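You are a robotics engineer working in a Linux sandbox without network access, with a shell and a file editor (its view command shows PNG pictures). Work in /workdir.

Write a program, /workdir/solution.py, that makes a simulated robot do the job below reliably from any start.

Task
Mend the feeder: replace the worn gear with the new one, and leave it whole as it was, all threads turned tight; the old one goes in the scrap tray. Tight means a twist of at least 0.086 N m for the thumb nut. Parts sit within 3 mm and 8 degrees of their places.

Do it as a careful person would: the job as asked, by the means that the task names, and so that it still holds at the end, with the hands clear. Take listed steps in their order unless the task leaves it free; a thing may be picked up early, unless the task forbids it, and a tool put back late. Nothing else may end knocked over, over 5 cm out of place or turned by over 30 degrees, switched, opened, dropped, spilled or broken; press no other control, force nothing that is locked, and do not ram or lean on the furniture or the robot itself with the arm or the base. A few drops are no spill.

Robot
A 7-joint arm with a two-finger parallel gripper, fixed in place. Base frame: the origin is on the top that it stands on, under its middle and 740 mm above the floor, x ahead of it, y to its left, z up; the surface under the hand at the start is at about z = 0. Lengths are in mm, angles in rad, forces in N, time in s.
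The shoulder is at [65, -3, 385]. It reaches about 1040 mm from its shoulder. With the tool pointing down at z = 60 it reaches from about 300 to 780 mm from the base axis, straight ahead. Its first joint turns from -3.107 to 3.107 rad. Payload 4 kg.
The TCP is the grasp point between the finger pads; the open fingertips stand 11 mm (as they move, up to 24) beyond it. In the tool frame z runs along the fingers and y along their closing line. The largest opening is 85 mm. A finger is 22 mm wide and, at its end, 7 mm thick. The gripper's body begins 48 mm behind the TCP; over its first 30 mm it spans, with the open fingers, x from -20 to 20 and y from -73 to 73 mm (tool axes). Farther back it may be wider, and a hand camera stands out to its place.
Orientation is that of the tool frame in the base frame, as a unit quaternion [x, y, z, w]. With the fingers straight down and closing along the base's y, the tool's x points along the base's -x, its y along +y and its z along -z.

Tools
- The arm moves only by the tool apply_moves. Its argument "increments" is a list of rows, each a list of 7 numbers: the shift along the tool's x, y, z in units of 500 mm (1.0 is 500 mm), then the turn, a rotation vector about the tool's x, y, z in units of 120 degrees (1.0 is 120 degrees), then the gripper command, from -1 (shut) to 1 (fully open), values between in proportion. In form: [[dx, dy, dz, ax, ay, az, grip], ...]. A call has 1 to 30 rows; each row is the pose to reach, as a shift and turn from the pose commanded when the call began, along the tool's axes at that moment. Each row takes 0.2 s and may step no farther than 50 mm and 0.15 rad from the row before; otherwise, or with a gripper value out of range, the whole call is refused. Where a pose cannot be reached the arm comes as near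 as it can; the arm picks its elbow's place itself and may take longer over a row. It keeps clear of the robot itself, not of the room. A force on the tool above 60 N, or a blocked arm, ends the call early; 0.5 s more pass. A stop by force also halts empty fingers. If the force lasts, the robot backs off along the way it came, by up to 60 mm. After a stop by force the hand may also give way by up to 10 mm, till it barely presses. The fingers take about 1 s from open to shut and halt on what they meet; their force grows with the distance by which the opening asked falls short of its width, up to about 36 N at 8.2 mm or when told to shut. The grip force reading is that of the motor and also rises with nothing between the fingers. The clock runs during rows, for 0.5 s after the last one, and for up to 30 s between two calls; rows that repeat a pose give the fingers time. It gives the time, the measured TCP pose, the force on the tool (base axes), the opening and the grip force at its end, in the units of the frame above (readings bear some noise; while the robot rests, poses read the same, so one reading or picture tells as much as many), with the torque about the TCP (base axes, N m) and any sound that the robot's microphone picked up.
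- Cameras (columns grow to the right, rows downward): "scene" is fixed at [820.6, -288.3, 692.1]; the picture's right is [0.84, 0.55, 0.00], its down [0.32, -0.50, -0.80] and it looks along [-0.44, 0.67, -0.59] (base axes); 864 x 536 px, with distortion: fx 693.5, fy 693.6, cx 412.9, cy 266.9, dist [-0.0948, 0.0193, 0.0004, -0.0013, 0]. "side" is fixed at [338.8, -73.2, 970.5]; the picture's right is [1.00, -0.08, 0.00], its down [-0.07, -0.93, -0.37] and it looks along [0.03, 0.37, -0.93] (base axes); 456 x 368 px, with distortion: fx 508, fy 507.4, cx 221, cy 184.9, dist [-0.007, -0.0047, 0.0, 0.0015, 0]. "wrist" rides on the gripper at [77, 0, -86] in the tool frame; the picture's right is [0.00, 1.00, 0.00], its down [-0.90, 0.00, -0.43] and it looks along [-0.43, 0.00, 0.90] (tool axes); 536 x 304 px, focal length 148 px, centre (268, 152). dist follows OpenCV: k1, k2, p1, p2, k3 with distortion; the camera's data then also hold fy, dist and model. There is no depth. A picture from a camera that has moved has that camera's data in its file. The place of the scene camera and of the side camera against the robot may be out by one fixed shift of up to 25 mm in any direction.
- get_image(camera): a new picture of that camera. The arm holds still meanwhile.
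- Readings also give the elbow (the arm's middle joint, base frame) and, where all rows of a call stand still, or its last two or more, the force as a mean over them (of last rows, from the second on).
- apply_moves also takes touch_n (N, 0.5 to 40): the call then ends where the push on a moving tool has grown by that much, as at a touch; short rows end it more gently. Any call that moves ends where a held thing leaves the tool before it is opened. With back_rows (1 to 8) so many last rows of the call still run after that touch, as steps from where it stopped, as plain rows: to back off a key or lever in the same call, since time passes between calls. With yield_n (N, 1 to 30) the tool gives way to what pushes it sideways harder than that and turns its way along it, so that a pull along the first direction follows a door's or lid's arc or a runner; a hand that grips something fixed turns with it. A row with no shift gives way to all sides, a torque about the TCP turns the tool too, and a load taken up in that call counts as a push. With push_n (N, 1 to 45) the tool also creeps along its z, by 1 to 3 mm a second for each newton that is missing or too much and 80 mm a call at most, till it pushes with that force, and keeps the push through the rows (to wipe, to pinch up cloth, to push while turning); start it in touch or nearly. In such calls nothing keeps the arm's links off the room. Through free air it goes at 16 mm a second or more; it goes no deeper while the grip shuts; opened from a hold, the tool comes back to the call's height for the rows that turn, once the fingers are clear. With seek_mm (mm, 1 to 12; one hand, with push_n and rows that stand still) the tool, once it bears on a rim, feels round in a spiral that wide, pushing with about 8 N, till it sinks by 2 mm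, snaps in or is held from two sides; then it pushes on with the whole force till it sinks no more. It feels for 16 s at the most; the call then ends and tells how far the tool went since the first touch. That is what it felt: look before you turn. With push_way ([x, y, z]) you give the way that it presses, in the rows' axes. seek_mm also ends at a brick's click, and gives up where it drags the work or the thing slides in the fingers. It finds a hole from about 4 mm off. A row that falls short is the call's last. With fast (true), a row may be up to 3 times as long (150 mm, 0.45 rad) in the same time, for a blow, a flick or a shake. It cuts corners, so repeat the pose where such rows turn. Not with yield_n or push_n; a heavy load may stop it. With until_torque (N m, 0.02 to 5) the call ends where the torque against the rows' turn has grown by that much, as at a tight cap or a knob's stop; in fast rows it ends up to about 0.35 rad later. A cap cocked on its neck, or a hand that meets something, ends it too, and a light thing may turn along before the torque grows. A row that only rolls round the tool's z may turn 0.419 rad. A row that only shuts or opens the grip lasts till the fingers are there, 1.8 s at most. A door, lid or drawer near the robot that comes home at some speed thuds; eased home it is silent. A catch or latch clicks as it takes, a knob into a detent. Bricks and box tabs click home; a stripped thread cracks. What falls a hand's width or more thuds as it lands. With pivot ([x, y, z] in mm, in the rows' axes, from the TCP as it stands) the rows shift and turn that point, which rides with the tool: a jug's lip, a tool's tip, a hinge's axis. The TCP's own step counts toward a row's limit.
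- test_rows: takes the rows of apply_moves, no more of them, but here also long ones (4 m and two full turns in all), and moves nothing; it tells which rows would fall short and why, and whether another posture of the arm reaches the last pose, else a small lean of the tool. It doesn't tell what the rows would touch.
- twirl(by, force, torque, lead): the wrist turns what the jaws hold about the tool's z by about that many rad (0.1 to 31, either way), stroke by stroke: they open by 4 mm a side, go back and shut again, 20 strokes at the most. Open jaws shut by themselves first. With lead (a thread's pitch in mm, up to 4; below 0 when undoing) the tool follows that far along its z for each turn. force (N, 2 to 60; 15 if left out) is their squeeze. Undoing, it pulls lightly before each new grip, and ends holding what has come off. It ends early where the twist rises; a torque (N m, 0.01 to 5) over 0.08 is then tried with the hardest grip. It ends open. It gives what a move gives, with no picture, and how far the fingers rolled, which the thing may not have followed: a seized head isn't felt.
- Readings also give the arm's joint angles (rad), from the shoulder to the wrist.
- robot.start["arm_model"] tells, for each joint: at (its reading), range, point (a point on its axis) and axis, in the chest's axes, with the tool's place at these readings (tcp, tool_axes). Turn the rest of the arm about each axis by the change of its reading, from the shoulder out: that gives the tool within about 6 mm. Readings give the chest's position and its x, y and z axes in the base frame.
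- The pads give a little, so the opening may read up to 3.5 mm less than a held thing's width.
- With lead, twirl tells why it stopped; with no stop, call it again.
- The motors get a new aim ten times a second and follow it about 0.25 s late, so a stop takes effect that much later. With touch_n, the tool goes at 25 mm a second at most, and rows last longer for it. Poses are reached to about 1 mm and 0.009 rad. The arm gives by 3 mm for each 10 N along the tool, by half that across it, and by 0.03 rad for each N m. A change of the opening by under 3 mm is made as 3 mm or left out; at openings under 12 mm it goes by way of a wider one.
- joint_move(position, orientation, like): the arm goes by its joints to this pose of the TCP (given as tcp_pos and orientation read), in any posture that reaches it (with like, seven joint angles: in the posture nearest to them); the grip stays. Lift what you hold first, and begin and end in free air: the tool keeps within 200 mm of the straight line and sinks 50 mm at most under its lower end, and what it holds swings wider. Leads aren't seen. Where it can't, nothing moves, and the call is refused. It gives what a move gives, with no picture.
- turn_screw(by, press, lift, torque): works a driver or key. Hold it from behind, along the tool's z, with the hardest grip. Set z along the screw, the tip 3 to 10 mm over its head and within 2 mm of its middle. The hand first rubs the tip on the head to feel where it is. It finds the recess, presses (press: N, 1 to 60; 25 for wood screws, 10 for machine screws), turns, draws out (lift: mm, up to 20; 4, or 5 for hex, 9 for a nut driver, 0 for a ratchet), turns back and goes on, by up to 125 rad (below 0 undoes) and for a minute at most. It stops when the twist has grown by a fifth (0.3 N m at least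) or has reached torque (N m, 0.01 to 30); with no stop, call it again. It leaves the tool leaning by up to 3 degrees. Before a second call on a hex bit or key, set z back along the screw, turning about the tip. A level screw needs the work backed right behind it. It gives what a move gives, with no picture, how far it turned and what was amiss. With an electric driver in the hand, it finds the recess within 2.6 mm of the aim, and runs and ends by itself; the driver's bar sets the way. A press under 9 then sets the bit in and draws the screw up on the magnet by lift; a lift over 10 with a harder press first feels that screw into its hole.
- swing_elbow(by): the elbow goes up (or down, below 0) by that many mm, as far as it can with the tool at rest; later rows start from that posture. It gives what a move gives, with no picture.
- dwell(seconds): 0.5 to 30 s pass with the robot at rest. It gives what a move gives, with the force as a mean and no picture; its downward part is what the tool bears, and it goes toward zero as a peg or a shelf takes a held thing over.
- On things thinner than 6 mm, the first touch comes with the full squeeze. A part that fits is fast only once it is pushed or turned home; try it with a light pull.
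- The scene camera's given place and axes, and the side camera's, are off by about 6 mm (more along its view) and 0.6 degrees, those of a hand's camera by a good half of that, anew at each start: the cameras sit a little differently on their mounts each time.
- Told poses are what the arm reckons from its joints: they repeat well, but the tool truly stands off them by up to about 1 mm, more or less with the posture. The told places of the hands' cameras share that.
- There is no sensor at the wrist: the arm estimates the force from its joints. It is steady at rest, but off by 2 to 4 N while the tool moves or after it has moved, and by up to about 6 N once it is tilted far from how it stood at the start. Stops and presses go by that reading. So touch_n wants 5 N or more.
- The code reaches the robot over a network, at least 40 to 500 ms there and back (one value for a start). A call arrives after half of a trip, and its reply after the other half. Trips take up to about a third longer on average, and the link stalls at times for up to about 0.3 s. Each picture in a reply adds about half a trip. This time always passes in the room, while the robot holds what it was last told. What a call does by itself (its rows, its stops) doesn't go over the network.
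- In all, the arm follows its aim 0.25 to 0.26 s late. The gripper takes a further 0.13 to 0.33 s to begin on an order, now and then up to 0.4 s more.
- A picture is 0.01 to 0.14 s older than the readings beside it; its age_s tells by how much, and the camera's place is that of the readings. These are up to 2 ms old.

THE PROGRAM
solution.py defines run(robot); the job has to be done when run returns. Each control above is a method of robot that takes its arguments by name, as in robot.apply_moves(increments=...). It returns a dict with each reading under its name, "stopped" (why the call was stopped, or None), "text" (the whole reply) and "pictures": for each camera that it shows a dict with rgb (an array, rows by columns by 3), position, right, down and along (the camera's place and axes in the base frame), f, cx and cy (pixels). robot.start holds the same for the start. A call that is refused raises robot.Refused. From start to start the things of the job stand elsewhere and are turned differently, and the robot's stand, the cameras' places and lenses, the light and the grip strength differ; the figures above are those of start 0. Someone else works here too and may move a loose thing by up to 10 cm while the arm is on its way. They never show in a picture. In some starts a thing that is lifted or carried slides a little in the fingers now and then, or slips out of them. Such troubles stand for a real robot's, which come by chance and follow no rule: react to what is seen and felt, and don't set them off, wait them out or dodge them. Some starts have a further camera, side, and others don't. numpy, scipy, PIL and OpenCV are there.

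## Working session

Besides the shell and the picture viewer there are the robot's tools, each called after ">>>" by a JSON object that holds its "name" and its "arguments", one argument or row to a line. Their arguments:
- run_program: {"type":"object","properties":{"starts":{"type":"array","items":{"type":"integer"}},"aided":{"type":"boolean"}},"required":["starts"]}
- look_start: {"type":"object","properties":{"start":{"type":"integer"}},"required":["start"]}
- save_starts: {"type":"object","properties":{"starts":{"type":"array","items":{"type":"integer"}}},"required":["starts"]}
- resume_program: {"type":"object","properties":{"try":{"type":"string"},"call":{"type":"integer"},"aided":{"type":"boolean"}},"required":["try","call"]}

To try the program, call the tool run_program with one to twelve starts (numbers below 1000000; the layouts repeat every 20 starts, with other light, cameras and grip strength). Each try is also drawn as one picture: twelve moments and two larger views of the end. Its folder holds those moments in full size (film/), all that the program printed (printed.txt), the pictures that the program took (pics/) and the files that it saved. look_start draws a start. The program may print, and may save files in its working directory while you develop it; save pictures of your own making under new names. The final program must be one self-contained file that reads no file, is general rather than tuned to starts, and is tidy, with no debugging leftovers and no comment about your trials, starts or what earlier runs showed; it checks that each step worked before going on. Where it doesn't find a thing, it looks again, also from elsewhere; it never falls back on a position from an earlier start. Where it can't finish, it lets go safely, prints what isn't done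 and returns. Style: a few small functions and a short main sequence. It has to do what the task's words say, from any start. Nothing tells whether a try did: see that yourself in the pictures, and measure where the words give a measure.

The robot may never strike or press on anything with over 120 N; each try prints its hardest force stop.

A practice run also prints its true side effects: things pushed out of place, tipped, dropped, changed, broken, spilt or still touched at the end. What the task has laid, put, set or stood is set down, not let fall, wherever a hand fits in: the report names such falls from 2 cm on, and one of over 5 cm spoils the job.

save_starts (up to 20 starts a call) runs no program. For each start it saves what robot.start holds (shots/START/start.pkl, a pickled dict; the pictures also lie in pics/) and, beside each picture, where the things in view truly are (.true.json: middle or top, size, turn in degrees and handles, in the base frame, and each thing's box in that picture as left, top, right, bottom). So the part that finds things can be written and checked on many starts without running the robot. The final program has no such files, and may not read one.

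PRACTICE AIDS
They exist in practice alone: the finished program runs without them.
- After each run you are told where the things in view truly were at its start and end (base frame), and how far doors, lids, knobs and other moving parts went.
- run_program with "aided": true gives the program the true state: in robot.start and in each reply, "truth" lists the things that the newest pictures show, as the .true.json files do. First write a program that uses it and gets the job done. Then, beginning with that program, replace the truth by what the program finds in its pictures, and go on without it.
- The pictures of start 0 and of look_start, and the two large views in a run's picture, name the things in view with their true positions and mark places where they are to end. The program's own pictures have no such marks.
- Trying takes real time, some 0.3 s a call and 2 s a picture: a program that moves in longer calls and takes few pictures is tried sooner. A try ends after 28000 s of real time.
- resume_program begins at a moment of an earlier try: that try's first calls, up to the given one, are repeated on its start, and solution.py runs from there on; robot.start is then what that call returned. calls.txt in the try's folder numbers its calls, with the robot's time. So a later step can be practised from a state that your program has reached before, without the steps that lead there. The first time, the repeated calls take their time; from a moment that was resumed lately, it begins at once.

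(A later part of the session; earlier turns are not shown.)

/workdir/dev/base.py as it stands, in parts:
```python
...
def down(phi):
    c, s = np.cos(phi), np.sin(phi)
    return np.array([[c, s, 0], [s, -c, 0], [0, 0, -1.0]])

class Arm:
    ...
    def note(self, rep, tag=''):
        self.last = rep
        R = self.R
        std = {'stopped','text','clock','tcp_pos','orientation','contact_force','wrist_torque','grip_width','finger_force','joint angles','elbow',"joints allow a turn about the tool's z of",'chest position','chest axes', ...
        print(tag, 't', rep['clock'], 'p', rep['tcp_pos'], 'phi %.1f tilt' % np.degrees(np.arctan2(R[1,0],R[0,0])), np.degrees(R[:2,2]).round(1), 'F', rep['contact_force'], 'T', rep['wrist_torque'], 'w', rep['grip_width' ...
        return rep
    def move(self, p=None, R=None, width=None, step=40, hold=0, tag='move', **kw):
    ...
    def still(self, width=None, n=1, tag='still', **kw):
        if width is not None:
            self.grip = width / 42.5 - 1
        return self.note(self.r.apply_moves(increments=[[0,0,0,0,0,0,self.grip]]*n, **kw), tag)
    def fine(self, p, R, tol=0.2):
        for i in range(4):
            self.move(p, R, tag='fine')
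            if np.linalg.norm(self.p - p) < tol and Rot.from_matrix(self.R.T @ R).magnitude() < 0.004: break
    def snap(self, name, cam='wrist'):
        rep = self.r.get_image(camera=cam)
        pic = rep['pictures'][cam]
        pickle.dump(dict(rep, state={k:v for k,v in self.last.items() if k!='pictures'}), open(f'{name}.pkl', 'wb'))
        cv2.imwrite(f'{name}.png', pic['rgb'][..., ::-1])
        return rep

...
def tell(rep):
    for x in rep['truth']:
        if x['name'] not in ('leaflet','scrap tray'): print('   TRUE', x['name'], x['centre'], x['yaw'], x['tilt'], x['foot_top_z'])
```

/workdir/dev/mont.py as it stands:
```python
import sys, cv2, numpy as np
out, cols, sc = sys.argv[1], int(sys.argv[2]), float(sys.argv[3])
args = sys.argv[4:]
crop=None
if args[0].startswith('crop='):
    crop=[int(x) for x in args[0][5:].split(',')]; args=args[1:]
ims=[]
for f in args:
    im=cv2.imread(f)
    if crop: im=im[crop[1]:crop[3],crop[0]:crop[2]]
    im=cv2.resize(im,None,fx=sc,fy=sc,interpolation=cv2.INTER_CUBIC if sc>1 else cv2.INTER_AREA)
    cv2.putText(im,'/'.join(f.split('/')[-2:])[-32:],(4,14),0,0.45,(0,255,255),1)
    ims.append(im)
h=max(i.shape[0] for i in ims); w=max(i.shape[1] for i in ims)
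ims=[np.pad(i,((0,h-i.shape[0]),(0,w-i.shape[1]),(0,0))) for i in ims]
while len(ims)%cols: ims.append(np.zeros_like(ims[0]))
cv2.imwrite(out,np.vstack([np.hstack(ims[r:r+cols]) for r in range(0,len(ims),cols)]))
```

View /tmp/m.png

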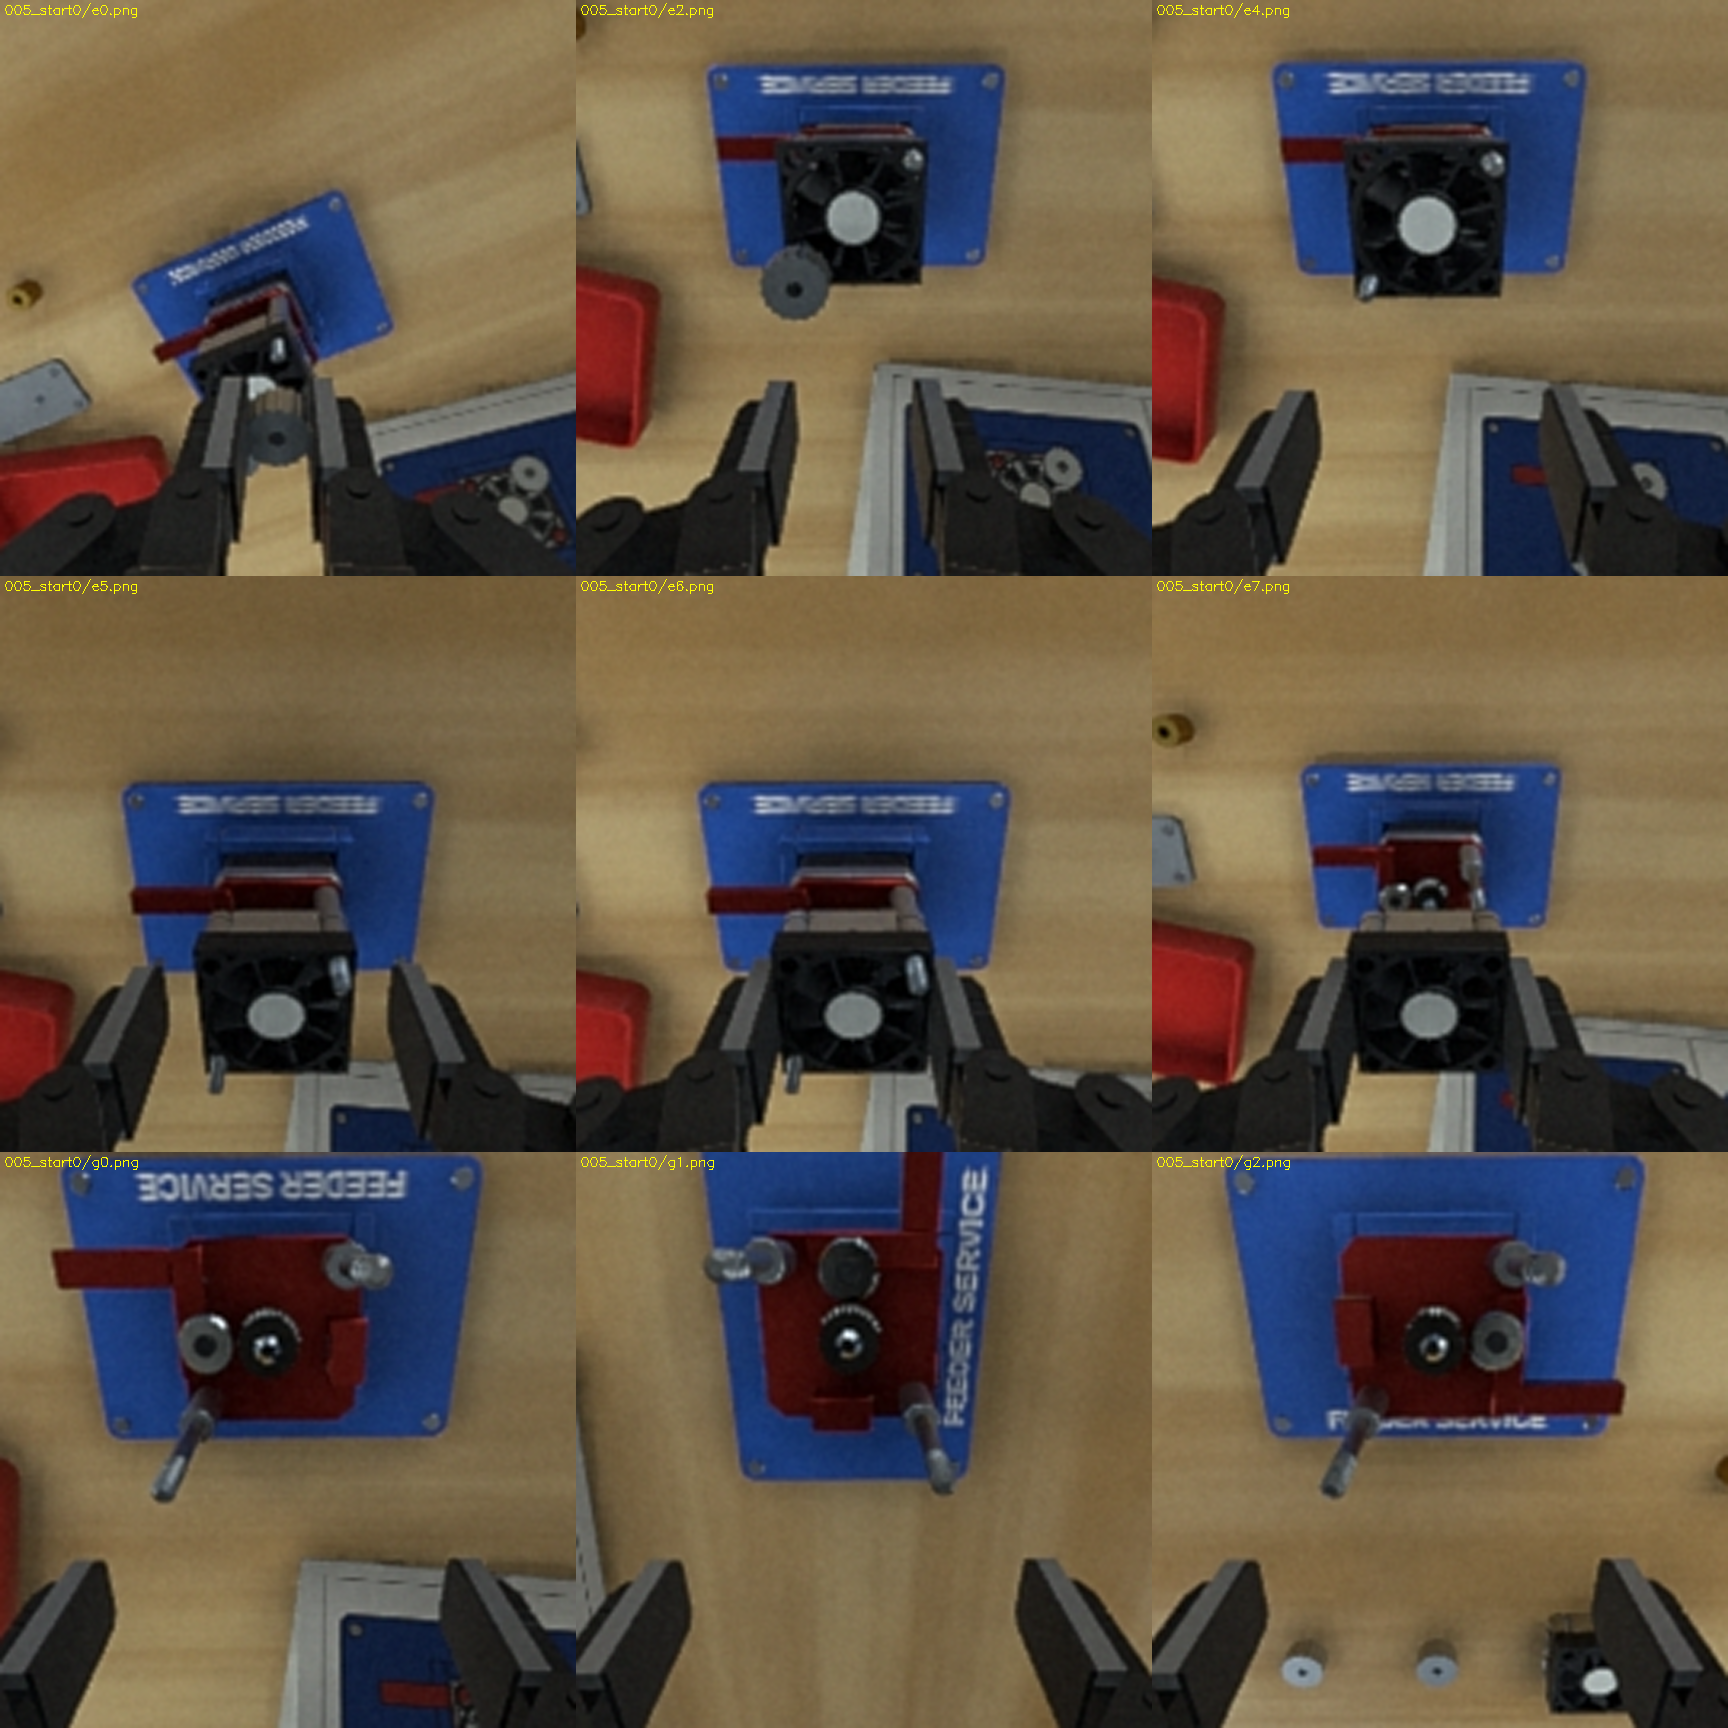

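```bash
cd /workdir && tail -8 runs/005_start0/calls.txt; cat > dev/e5.py <<'E'
def posture(A, p, phi):
    az = np.arctan2(p[1], p[0])
    A.note(A.r.joint_move(position=list(map(float,p)), orientation=list(Rot.from_matrix(down(phi)).as_quat()), like=[az, .6, 0, 1.6, 0, 0.9, phi - az]), 'joint')
def campose(A, target, phi, pitch, dist):
    R = down(phi) @ Rot.from_euler('y', pitch, degrees=True).as_matrix()
    along = R @ np.array([-0.43, 0, 0.903])
    c = np.asarray(target) - along * dist
    return c - R @ np.array([77, 0, -86.]), R
def run(robot):
    A = Arm(robot)
    f = np.array([460, 300, 0.]); H=-np.pi/2
    posture(A, f+[0,-60,220], H)
    # low side views of the open feeder
    for i, (phi, pitch, dist) in enumerate([(-90, -35, 150), (0, -35, 150)]):
        p, R = campose(A, f+[0,0,65], np.radians(phi), pitch, dist)
        A.move([p[0], p[1], 200], R); A.move(p, R); A.snap(f'h{i}'); A.move([p[0], p[1], 200], R)
    g = np.array([573, 242, 15.])
    # camera straight over the gear, fingers lifted away
    R = down(H) @ Rot.from_euler('y', -50, degrees=True).as_matrix()
    c = g + [0, 0, 60]
    p = c - R @ np.array([77, 0, -86.])
    print(p)
    A.move([p[0], p[1], 220], down(H))
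    A.move(g+[0,65,150], down(H), width=85)
    A.move(g+[0,25,20], down(H)); A.snap('h2')
    A.move(g+[0,25,150], down(H))
    A.move(f+[0,0,150], down(0), width=18)
    A.fine(f+[0,0,128], down(0), 0.4)
    A.move(f+[0,0,70], down(0), touch_n=5, step=2, tag='touch'); A.snap('h3')
    A.snap('s', 'scene')
E
cat dev/base.py dev/e5.py > solution.py; python3 - <<'E'
import numpy as np,sys
sys.path.insert(0,'/workdir/dev')
from base import *
f = np.array([460, 300, 0.])
for phi,pitch,dist in [(-90,-35,150),(-90,35,150)]:
    R = down(np.radians(phi)) @ Rot.from_euler('y', pitch, degrees=True).as_matrix()
    along = R @ np.array([-0.43, 0, 0.903]); c=f+[0,0,65]-along*dist
    print(along,c,c-R@np.array([77,0,-86.]),R[:,2])
E
```

```text
123 622.2 s get_image
124 623.8 s apply_moves
125 627.1 s apply_moves
126 628.3 s apply_moves
127 628.8 s get_image
128 630.3 s apply_moves
129 636.5 s apply_moves
130 637.1 s get_image
[-0.    0.87 -0.49] [460.   169.47 138.96] [460.   281.88 112.68] [-0.    0.57 -0.82]
[ 0.   -0.17 -0.99] [460.   324.86 212.95] [460.   338.6   98.34] [ 0.   -0.57 -0.82]
```

>>> {"name": "resume_program", "arguments": {
  "try": "005_start0",
  "call": 129,
  "aided": true
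}}

```text
start 0: the program ran to its end; ended at 699 s after 22 calls; force stops 0; side effects: none; picture: runs/006_start0/film.png
truly, at the start (base frame, mm): new gear middle [573.0, 242.0, 8.0], turned 66.0 degrees; cooling fan middle [460.0, 300.0, 81.0], turned 0.0 degrees; thumb nut middle [476.0, 315.0, 98.0], turned 0.0 degrees; thumb nut middle [445.0, 284.0, 98.0], turned 0.0 degrees; scrap tray top [625.0, 380.0, 4.0], turned 165.0 degrees; leaflet middle [252.0, 514.0, 133.0], turned -6.0 degrees
truly, at the end (base frame, mm): new gear middle [573.0, 242.0, 8.0], turned 66.0 degrees; cooling fan middle [529.0, 151.0, 11.0], turned 0.0 degrees; thumb nut middle [459.0, 149.0, 7.0], turned 109.0 degrees; thumb nut middle [390.0, 150.0, 9.0], turned 180.0 degrees; worn gear middle [460.0, 300.0, 59.0], turned 0.0 degrees; scrap tray top [625.0, 380.0, 4.0], turned 165.0 degrees; scrap tray middle [625.0, 380.0, 13.0], turned 165.0 degrees; leaflet middle [252.0, 514.0, 133.0], turned -6.0 degrees
joint t 659.6 p [460.0, 240.9, 220.4] phi -89.8 tilt [-0.1  0.1] F [-0.1, -0.9, -0.3] T [0.2, 0.08, -0.07] w 85.0 0.0 j7 -2.094  
move t 661.5 p [460.4, 280.5, 199.3] phi -90.0 tilt [ 0.3 32.7] F [-2.0, 0.7, 1.3] T [-0.26, -0.19, -0.37] w 85.0 0.0 j7 -1.368  
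move t 663.0 p [459.4, 283.1, 113.1] phi -90.0 tilt [-0.3 33.2] F [-1.6, 1.0, 0.0] T [-0.06, -0.19, -0.32] w 85.0 0.0 j7 -1.232  
move t 665.1 p [459.6, 283.2, 199.9] phi -89.8 tilt [ 0.1 32.8] F [-1.1, 1.1, -0.2] T [-0.05, -0.21, -0.17] w 85.0 0.1 j7 -1.344  
move t 668.5 p [478.4, 298.8, 200.3] phi -0.1 tilt [-33.1   0. ] F [1.7, -0.7, 0.9] T [0.16, -0.06, -0.16] w 85.0 0.0 j7 -0.672  
move t 669.9 p [478.4, 300.1, 111.9] phi -0.4 tilt [-32.8  -0.1] F [1.8, 0.1, 0.8] T [0.06, 0.14, 0.12] w 85.0 0.1 j7 -0.637  
move t 672.9 p [478.4, 299.1, 199.3] phi -0.0 tilt [-32.9   0.4] F [2.4, 0.4, 0.4] T [0.02, 0.22, 0.0] w 85.0 0.0 j7 -0.672  
[573.   357.37  78.71]
move t 676.2 p [572.1, 358.4, 220.2] phi -90.0 tilt [ 0.2 -0.3] F [0.2, -0.4, 0.4] T [0.15, 0.01, -0.12] w 85.0 0.1 j7 -2.217  
move t 677.5 p [573.6, 307.3, 165.9] phi -89.6 tilt [0.2 0.5] F [-0.4, 0.1, -0.5] T [0.14, -0.02, -0.06] w 85.0 0.2 j7 -2.136  
move t 680.0 p [572.8, 266.1, 34.8] phi -90.2 tilt [-0.2 -0.1] F [0.5, -0.2, 0.6] T [0.04, 0.05, -0.09] w 85.0 0.1 j7 -2.103  
move t 682.9 p [572.6, 267.4, 164.7] phi -90.2 tilt [-0.2  0. ] F [0.6, -0.2, -0.7] T [0.17, 0.16, -0.08] w 85.0 0.1 j7 -2.105  
move t 686.1 p [460.1, 299.3, 149.7] phi 0.5 tilt [ 0.5 -0.3] F [1.5, -0.8, 0.0] T [0.38, 0.21, -0.38] w 17.8 0.0 j7 -1.028  
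fine t 688.0 p [459.7, 300.6, 128.4] phi -0.3 tilt [0.  0.2] F [0.5, 0.3, 0.3] T [-0.07, 0.1, -0.13] w 17.8 0.1 j7 -1.044  
fine t 689.1 p [460.1, 300.0, 128.3] phi 0.2 tilt [-0.3 -0.1] F [0.2, 1.2, -0.1] T [-0.09, 0.14, -0.07] w 17.8 0.0 j7 -1.03  
fine t 690.2 p [459.8, 300.1, 127.9] phi -0.3 tilt [0.  0.2] F [0.1, 0.6, 0.2] T [0.07, 0.01, -0.09] w 17.8 0.0 j7 -1.042  
fine t 691.4 p [459.9, 300.1, 127.9] phi 0.2 tilt [ 0.3 -0.3] F [0.4, 0.7, 0.2] T [0.01, 0.15, -0.12] w 17.8 0.0 j7 -1.042  
touch t 697.5 p [460.9, 299.3, 79.0] phi 0.3 tilt [-0.1 -0. ] F [0.7, 0.0, 2.5] T [0.08, 0.1, -0.05] w 17.5 0.2 j7 -1.086 STOP stopped in row 27: the force on the tool changed by as much as was asked; the commanded pose now lies on the row's line, as far along as the tool got {'stopped in row 27': "the force on the tool changed by as much as was asked; the commanded pose now lies on the row's line, as far along as the tool got"}
```

```bash
cd /workdir; R=runs/$(ls runs | tail -1); python3 dev/mont.py /tmp/m.png 2 6 crop=198,90,338,230 $R/{h0,h1,h2,h3}.png
```

```text
(no output)
```

View /tmp/m.png

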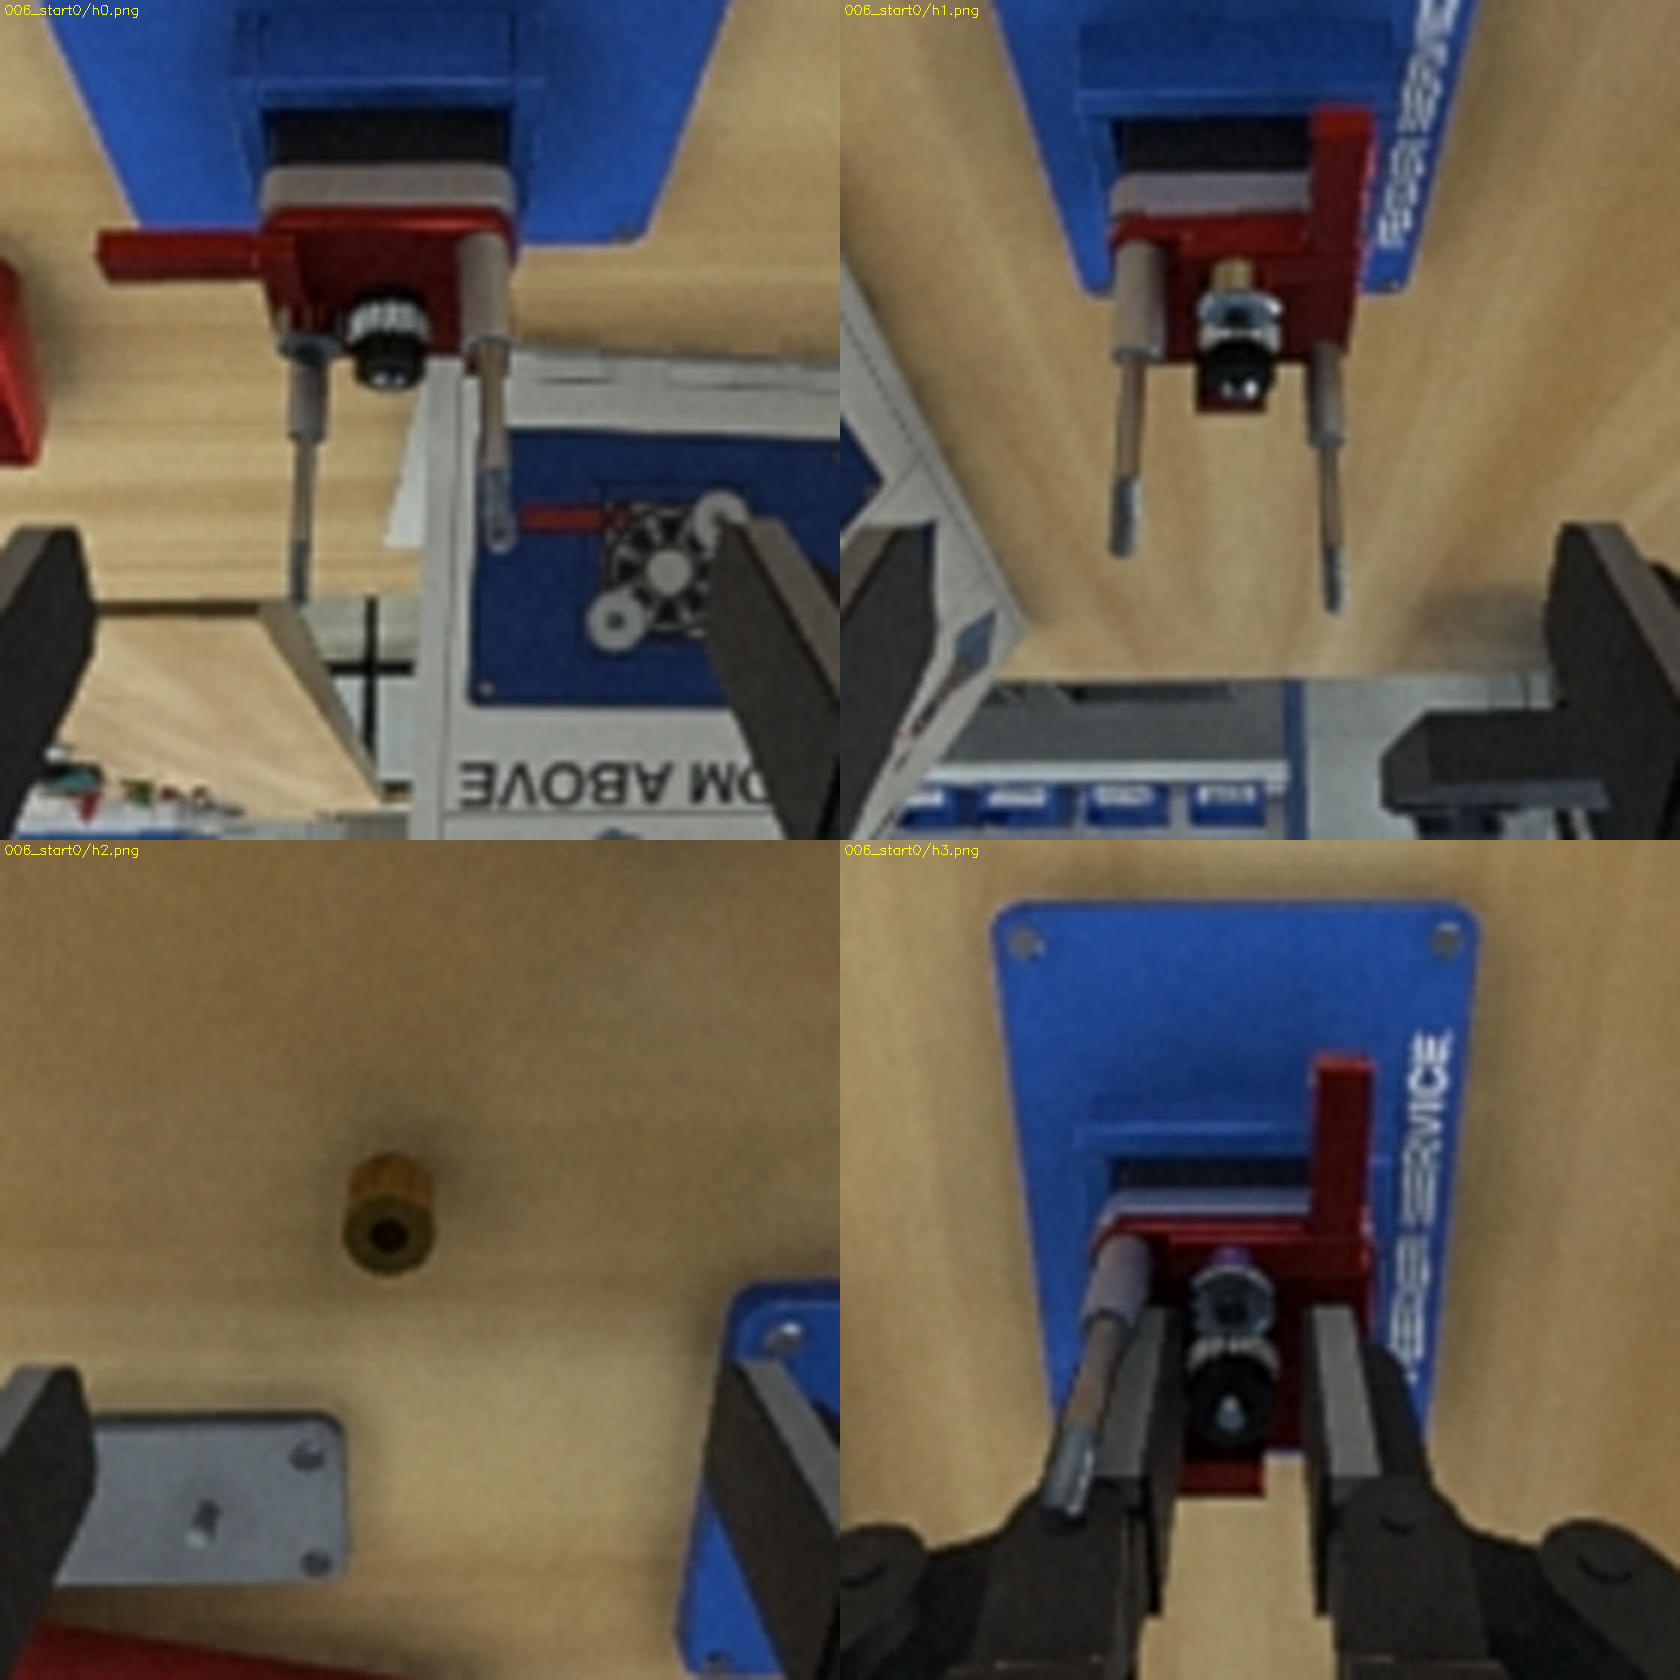

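View /workdir/runs/006_start0/film.png

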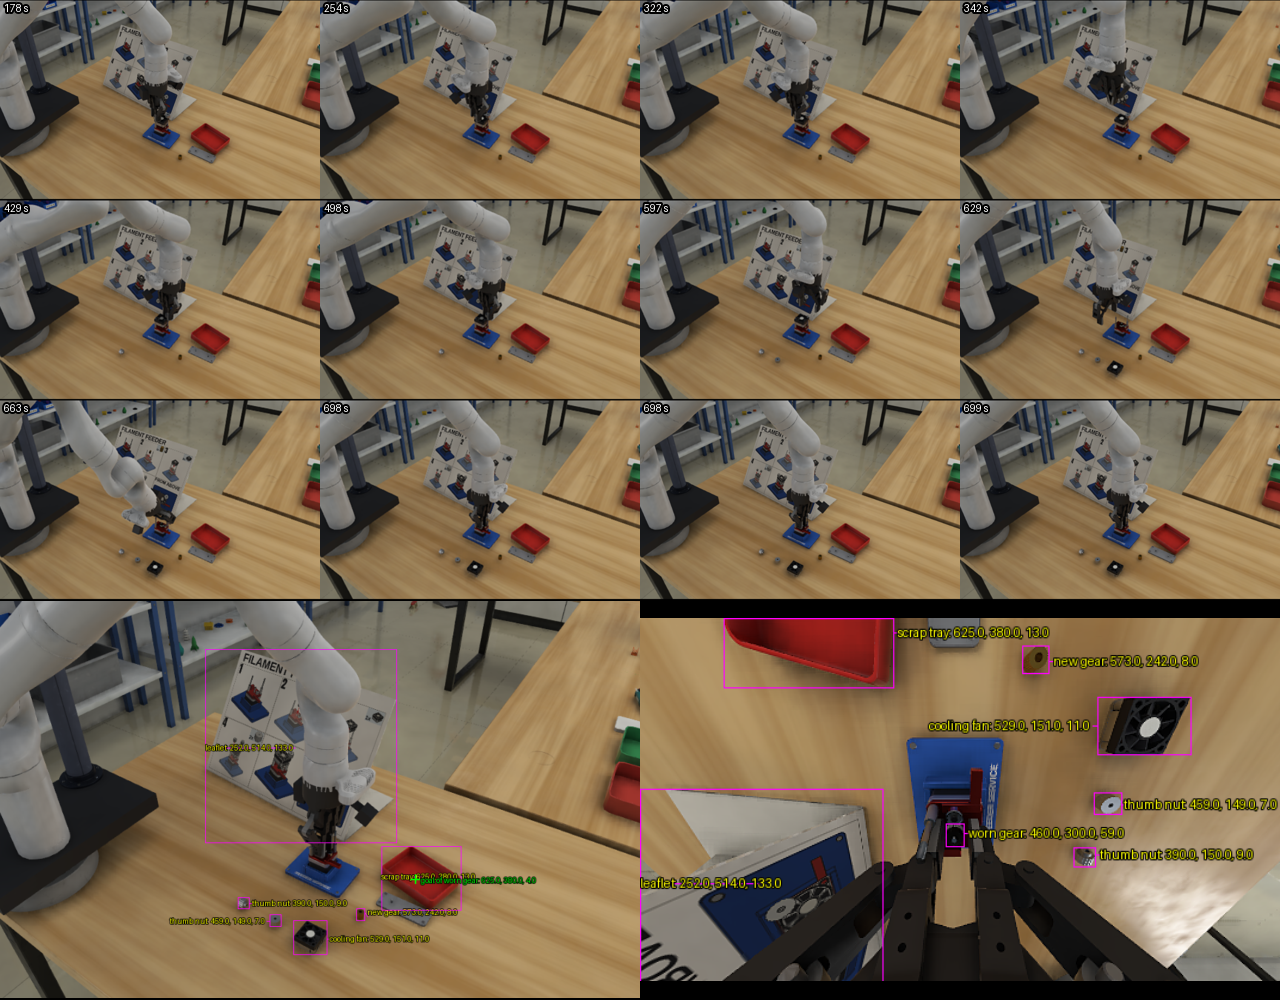

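```bash
cd /workdir; python3 - <<'E'
import pickle
for r,n in [('005','s'),('006','h0'),('006','h1'),('006','h2'),('006','h3'),('006','s')]:
    s=pickle.load(open(f'runs/{r}_start0/{n}.pkl','rb'))
    print(n,s['state']['joint angles'],s['state']['elbow'],[(t['centre'],t['yaw'],t['tilt']) for t in s['truth'] if t['name']=='thumb nut'])
E
```

```text
s [0.021, 1.641, -2.037, 1.653, 1.609, 2.04, 3.061] [480.0, -6.1, 361.1] [([459.0, 150.0, 7.0], 81.0, 0), ([399.0, 150.0, 7.0], 180.0, 0)]
h0 [-0.161, 0.97, -0.614, 1.96, -0.543, 0.216, -1.232] [398.9, -60.8, 626.0] [([459.0, 149.0, 7.0], 109.0, 0), ([390.0, 150.0, 9.0], 180.0, 90)]
h1 [0.291, 1.29, -0.517, 0.86, 0.175, 1.585, -0.637] [448.0, 110.1, 505.2] [([459.0, 149.0, 7.0], 109.0, 0), ([390.0, 150.0, 9.0], 180.0, 90)]
h2 [0.443, 1.089, -0.061, 1.333, 0.079, 0.726, -2.103] [398.9, 154.9, 580.0] [([459.0, 149.0, 7.0], 109.0, 0), ([390.0, 150.0, 9.0], 180.0, 90)]
h3 [0.387, 0.942, -0.412, 1.655, 0.552, 0.663, -1.086] [375.9, 122.0, 633.9] [([459.0, 149.0, 7.0], 109.0, 0), ([390.0, 150.0, 9.0], 180.0, 90)]
s [0.387, 0.942, -0.412, 1.655, 0.552, 0.663, -1.086] [375.9, 122.0, 633.9] [([459.0, 149.0, 7.0], 109.0, 0), ([390.0, 150.0, 9.0], 180.0, 90)]
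```

```bash
cd /workdir; ls runs/006_start0/film runs/005_start0/film; python3 dev/mont.py /tmp/m.png 3 3 crop=270,280,470,480 runs/006_start0/film/0{3,4,6}* runs/005_start0/film/0{4,5,9}*; sed -n 70,100p runs/006_start0/calls.txt | tr '\n' ';'; echo; sed -n 70,100p runs/005_start0/calls.txt | tr '\n' ';'
```

```text
runs/005_start0/film:
00_178s.png
01_254s.png
02_322s.png
03_342s.png
04_361s.png
05_439s.png
06_507s.png
07_559s.png
08_590s.png
09_622s.png
10_637s.png
11_637s.png

runs/006_start0/film:
00_178s.png
01_254s.png
02_322s.png
03_342s.png
04_429s.png
05_498s.png
06_597s.png
07_629s.png
08_663s.png
09_698s.png
10_698s.png
11_699s.png
70 115.8 s dwell;71 116.2 s get_image;72 118.0 s apply_moves;73 177.6 s twirl;74 177.9 s get_image;75 254.0 s twirl;76 321.6 s twirl;77 323.1 s apply_moves;78 323.5 s get_image;79 326.2 s apply_moves;80 342.0 s joint_move;81 344.0 s apply_moves;82 346.9 s apply_moves;83 348.5 s apply_moves;84 350.2 s apply_moves;85 350.6 s get_image;86 352.3 s apply_moves;87 353.8 s apply_moves;88 354.3 s get_image;89 357.9 s apply_moves;90 358.9 s apply_moves;91 429.0 s twirl;92 498.4 s twirl;93 566.4 s twirl;94 568.0 s apply_moves;95 570.5 s apply_moves;96 586.3 s joint_move;97 588.4 s apply_moves;98 591.4 s apply_moves;99 592.8 s apply_moves;100 594.5 s apply_moves;
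70 115.8 s dwell;71 116.2 s get_image;72 118.0 s apply_moves;73 177.6 s twirl;74 177.9 s get_image;75 254.0 s twirl;76 321.6 s twirl;77 323.1 s apply_moves;78 323.5 s get_image;79 326.2 s apply_moves;80 342.0 s joint_move;81 344.2 s apply_moves;82 347.0 s apply_moves;83 348.6 s apply_moves;84 350.3 s apply_moves;85 350.7 s get_image;86 352.5 s apply_moves;87 354.8 s apply_moves;88 355.2 s get_image;89 359.5 s apply_moves;90 360.7 s apply_moves;91 438.6 s twirl;92 507.4 s twirl;93 559.3 s twirl;94 561.1 s apply_moves;95 563.6 s apply_moves;96 579.4 s joint_move;97 581.6 s apply_moves;98 584.5 s apply_moves;99 585.9 s apply_moves;100 587.7 s apply_moves;
```

View /tmp/m.png

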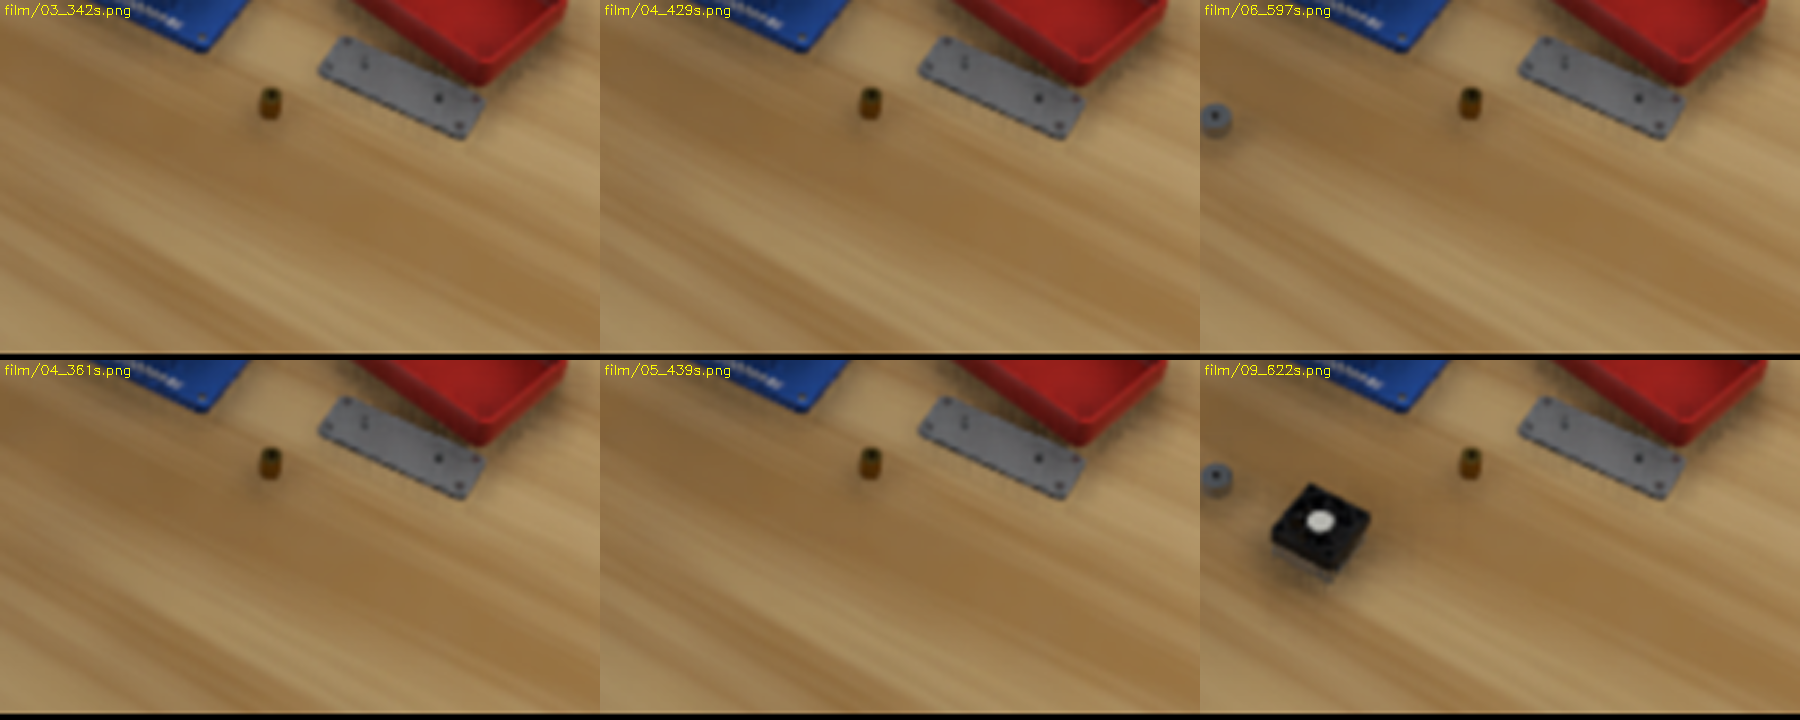

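```bash
cd /workdir; python3 dev/mont.py /tmp/m.png 3 5 crop=200,270,300,340 runs/006_start0/film/0{4,6,9}* runs/005_start0/film/0{4,5,9}*; ls runs/006_start0/pics | head -30 | tr '\n' ' '
```

```text
164_wrist.json 164_wrist.png 168_wrist.json 168_wrist.png 173_wrist.json 173_wrist.png 181_wrist.json 181_wrist.png 183_scene.json 183_scene.png 
```

View /tmp/m.png

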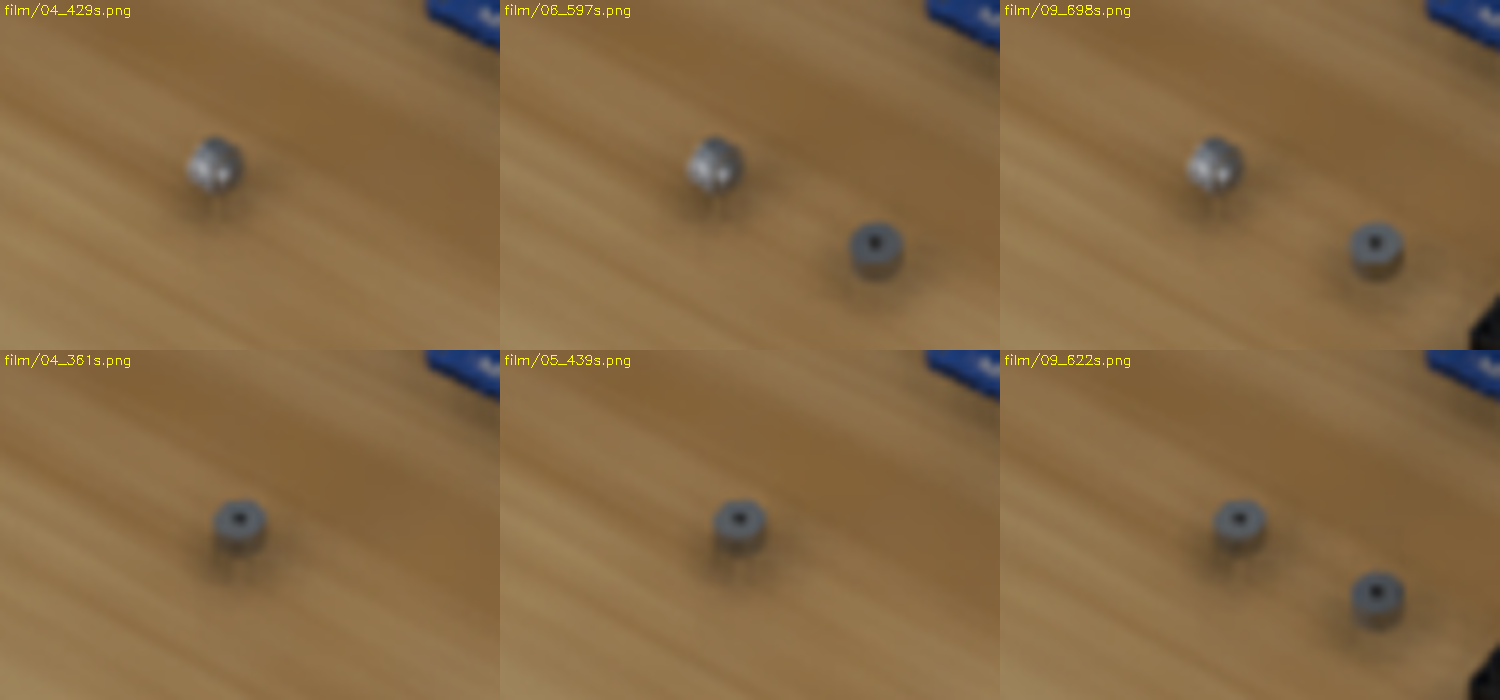

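```bash
cd /workdir && cat > dev/e6.py <<'E'
def run(robot):
    A = Arm(robot); A.grip=-1
    print(robot.start['text'])
    f = np.array([460, 300, 0.]); H=-np.pi/2
    tell(A.snap('k0'))
    A.move(f+[-60,-150,10], down(H), touch_n=5, step=2, tag='touch')
    tell(A.snap('k1'))
    A.still(32)
    tell(A.snap('k2'))
    A.move(A.p+[0,0,120]); tell(A.snap('k3'))
E
cat dev/base.py dev/e6.py > solution.py
```

```text
(no output)
```

>>> {"name": "resume_program", "arguments": {
  "try": "005_start0",
  "call": 81,
  "aided": true
}}

```text
start 0: the program ran to its end; ended at 352 s after 7 calls; force stops 0; side effects: none; picture: runs/007_start0/film.png
truly, at the start (base frame, mm): new gear middle [573.0, 242.0, 8.0], turned 66.0 degrees; cooling fan middle [460.0, 300.0, 81.0], turned 0.0 degrees; thumb nut middle [476.0, 315.0, 98.0], turned 0.0 degrees; thumb nut middle [445.0, 284.0, 98.0], turned 0.0 degrees; scrap tray top [625.0, 380.0, 4.0], turned 165.0 degrees; leaflet middle [252.0, 514.0, 133.0], turned -6.0 degrees
truly, at the end (base frame, mm): new gear middle [573.0, 242.0, 8.0], turned 66.0 degrees; cooling fan middle [460.0, 300.0, 81.0], turned 0.0 degrees; thumb nut middle [476.0, 315.0, 98.0], turned 0.0 degrees; thumb nut middle [399.0, 150.0, 7.0], turned 179.0 degrees; scrap tray top [625.0, 380.0, 4.0], turned 165.0 degrees; scrap tray middle [625.0, 380.0, 13.0], turned 165.0 degrees; leaflet middle [252.0, 514.0, 133.0], turned -6.0 degrees
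clock: 344.2
tcp_pos: [399.2, 149.6, 39.9]
orientation: [0.708, -0.706, 0.0, -0.001]
contact_force: [1.4, 2.1, 0.3]
wrist_torque: [-0.37, 0.24, -0.09]
grip_width: 16.8
finger_force: 35.8
joint angles: [0.415, 0.859, 0.007, 2.119, -0.033, 0.162, -1.948]
elbow: [354.1, 124.0, 659.9]
joints allow a turn about the tool's z of: [2.269, -6.283]
chest position: [0.0, -0.0, 384.8]
chest axes: [[1.0, 0.0, 0.0], [0.0, 1.0, 0.0], [0.0, 0.0, 1.0]]
   TRUE new gear [573.0, 242.0, 8.0] 66.0 0 [0.0, 15.0]
   TRUE cooling fan [460.0, 300.0, 81.0] 0.0 0 [70.0, 91.0]
   TRUE thumb nut [476.0, 315.0, 98.0] 0.0 0 [91.0, 105.0]
   TRUE thumb nut [399.0, 149.0, 23.0] 180.0 1 [16.0, 31.0]
touch t 347.6 p [400.3, 150.2, 24.5] phi -90.2 tilt [-0.2 -0.1] F [0.5, 0.4, 1.6] T [0.04, 0.18, -0.06] w 16.8 35.5 j7 -1.944 STOP stopped in row 10: the force on the tool changed by as much as was asked; the commanded pose now lies on the row's line, as far along as the tool got {'stopped in row 10': "the force on the tool changed by as much as was asked; the commanded pose now lies on the row's line, as far along as the tool got"}
   TRUE new gear [573.0, 242.0, 8.0] 66.0 0 [0.0, 15.0]
   TRUE cooling fan [460.0, 300.0, 81.0] 0.0 0 [70.0, 91.0]
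   TRUE thumb nut [476.0, 315.0, 98.0] 0.0 0 [91.0, 105.0]
   TRUE thumb nut [399.0, 150.0, 8.0] 179.0 1 [1.0, 15.0]
still t 349.8 p [400.4, 150.3, 24.5] phi -90.2 tilt [-0.2 -0.1] F [0.6, 0.4, 0.9] T [-0.01, 0.23, -0.07] w 31.8 0.0 j7 -1.944  
   TRUE new gear [573.0, 242.0, 8.0] 66.0 0 [0.0, 15.0]
   TRUE cooling fan [460.0, 300.0, 81.0] 0.0 0 [70.0, 91.0]
   TRUE thumb nut [476.0, 315.0, 98.0] 0.0 0 [91.0, 105.0]
   TRUE thumb nut [399.0, 150.0, 7.0] 179.0 0 [0.0, 14.0]
move t 351.8 p [400.1, 149.9, 145.0] phi -90.2 tilt [0. 0.] F [2.0, 0.2, -1.2] T [0.11, 0.42, -0.27] w 31.8 0.0 j7 -1.93  
   TRUE new gear [573.0, 242.0, 8.0] 66.0 0 [0.0, 15.0]
   TRUE cooling fan [460.0, 300.0, 81.0] 0.0 0 [70.0, 91.0]
   TRUE thumb nut [476.0, 315.0, 98.0] 0.0 0 [91.0, 105.0]
   TRUE thumb nut [399.0, 150.0, 7.0] 179.0 0 [0.0, 14.0]
```

```bash
cd /workdir; R=runs/$(ls runs | tail -1); head -20 $R/printed.txt | cut -c1-200;  python3 dev/mont.py /tmp/m.png 4 4 crop=218,140,318,230 $R/k{0,1,2,3}.png
```

```text
clock: 344.2
tcp_pos: [399.2, 149.6, 39.9]
orientation: [0.708, -0.706, 0.0, -0.001]
contact_force: [1.4, 2.1, 0.3]
wrist_torque: [-0.37, 0.24, -0.09]
grip_width: 16.8
finger_force: 35.8
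joint angles: [0.415, 0.859, 0.007, 2.119, -0.033, 0.162, -1.948]
elbow: [354.1, 124.0, 659.9]
joints allow a turn about the tool's z of: [2.269, -6.283]
chest position: [0.0, -0.0, 384.8]
chest axes: [[1.0, 0.0, 0.0], [0.0, 1.0, 0.0], [0.0, 0.0, 1.0]]
   TRUE new gear [573.0, 242.0, 8.0] 66.0 0 [0.0, 15.0]
   TRUE cooling fan [460.0, 300.0, 81.0] 0.0 0 [70.0, 91.0]
   TRUE thumb nut [476.0, 315.0, 98.0] 0.0 0 [91.0, 105.0]
   TRUE thumb nut [399.0, 149.0, 23.0] 180.0 1 [16.0, 31.0]
touch t 347.6 p [400.3, 150.2, 24.5] phi -90.2 tilt [-0.2 -0.1] F [0.5, 0.4, 1.6] T [0.04, 0.18, -0.06] w 16.8 35.5 j7 -1.944 STOP stopped in row 10: the force on the tool changed by as much as was as
   TRUE new gear [573.0, 242.0, 8.0] 66.0 0 [0.0, 15.0]
   TRUE cooling fan [460.0, 300.0, 81.0] 0.0 0 [70.0, 91.0]
   TRUE thumb nut [476.0, 315.0, 98.0] 0.0 0 [91.0, 105.0]
```

View /tmp/m.png

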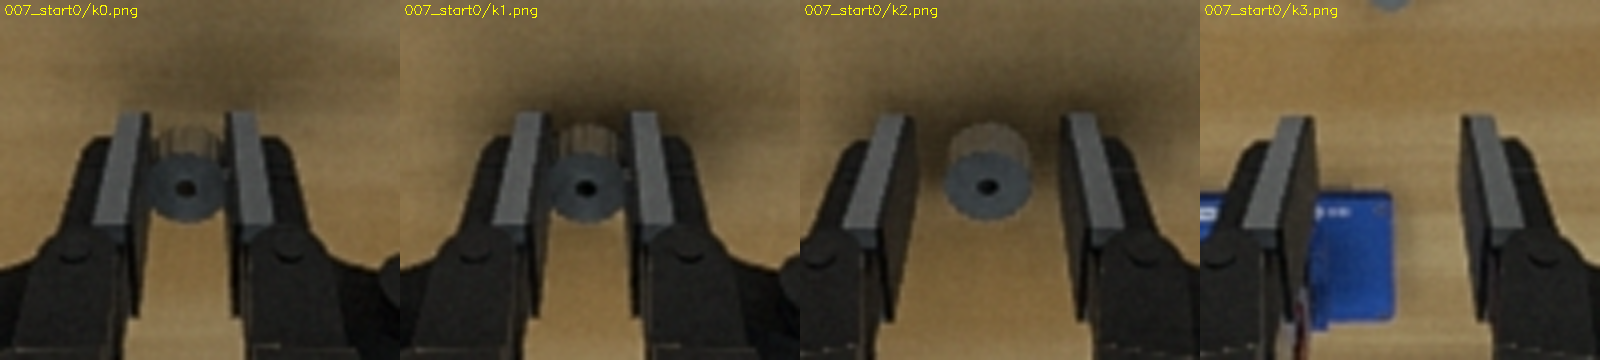

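```bash
cd /workdir && tail -4 runs/006_start0/calls.txt; python3 - <<'E'
s=open('dev/base.py').read()
s=s.replace("'STOP '+str(rep['stopped']) if rep['stopped'] else '', {k:v for k,v in rep.items() if k not in std} or '')","'STOP '+str(rep['stopped'])[:130] if rep['stopped'] else '', {k:v for k,v in rep.items() if k not in std and not k.startswith('stopped')} or '')")
s=s.replace("""    for x in rep['truth']:
        if x['name'] not in ('leaflet','scrap tray'): print('   TRUE', x['name'], x['centre'], x['yaw'], x['tilt'], x['foot_top_z'])""","""    print('   TRUE', [(x['name'][:7], x['centre'], x['yaw'], x['tilt']) for x in rep['truth'] if x['name'] not in ('leaflet','scrap tray')])""")
open('dev/base.py','w').write(s)
E
cat > dev/e7.py <<'E'
def run(robot):
    A = Arm(robot); A.grip=17.5/42.5-1
    f = np.array([460, 300, 0.]); H=-np.pi/2
    A.move(f+[0,0,82.5], down(0))
    A.still(0); tell(A.snap('l0'))
    A.move(f+[0,0,90], down(0), step=1)
    A.move(f+[0,0,105], down(0), step=2)
    A.move(f+[0,0,140], down(0), step=5); tell(A.snap('l1'))
    A.move([625,380,140], down(0)); A.snap('l2')
    A.move([625,380,45], down(0))
    A.move([625,380,10], down(0), touch_n=5, step=2, tag='touch')
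    A.still(25)
    A.move([625,380,80], down(0)); tell(A.snap('l3'))
    A.note(robot.swing_elbow(by=300), 'elbow'); print(A.last['joint angles'])
    A.move([573,242,80], down(0))
    A.fine([573,242,31.3], down(0), 0.4); tell(A.snap('l4'))
    A.still(0); A.snap('l5')
    A.move([573,242,140], down(0))
    A.move(f+[0,0,140], down(0)); tell(A.snap('l6'))
    A.move(f+[0,0,105], down(0))
    A.fine(f+[0,0,101], down(0), 0.3); A.snap('l7')
    A.move(f+[0,0,75], down(0), touch_n=6, step=1, tag='touch'); tell(A.snap('l8'))
E
cat dev/base.py dev/e7.py > solution.py
```

```text
148 691.4 s apply_moves
149 697.5 s apply_moves
150 697.9 s get_image
151 698.5 s get_image
```

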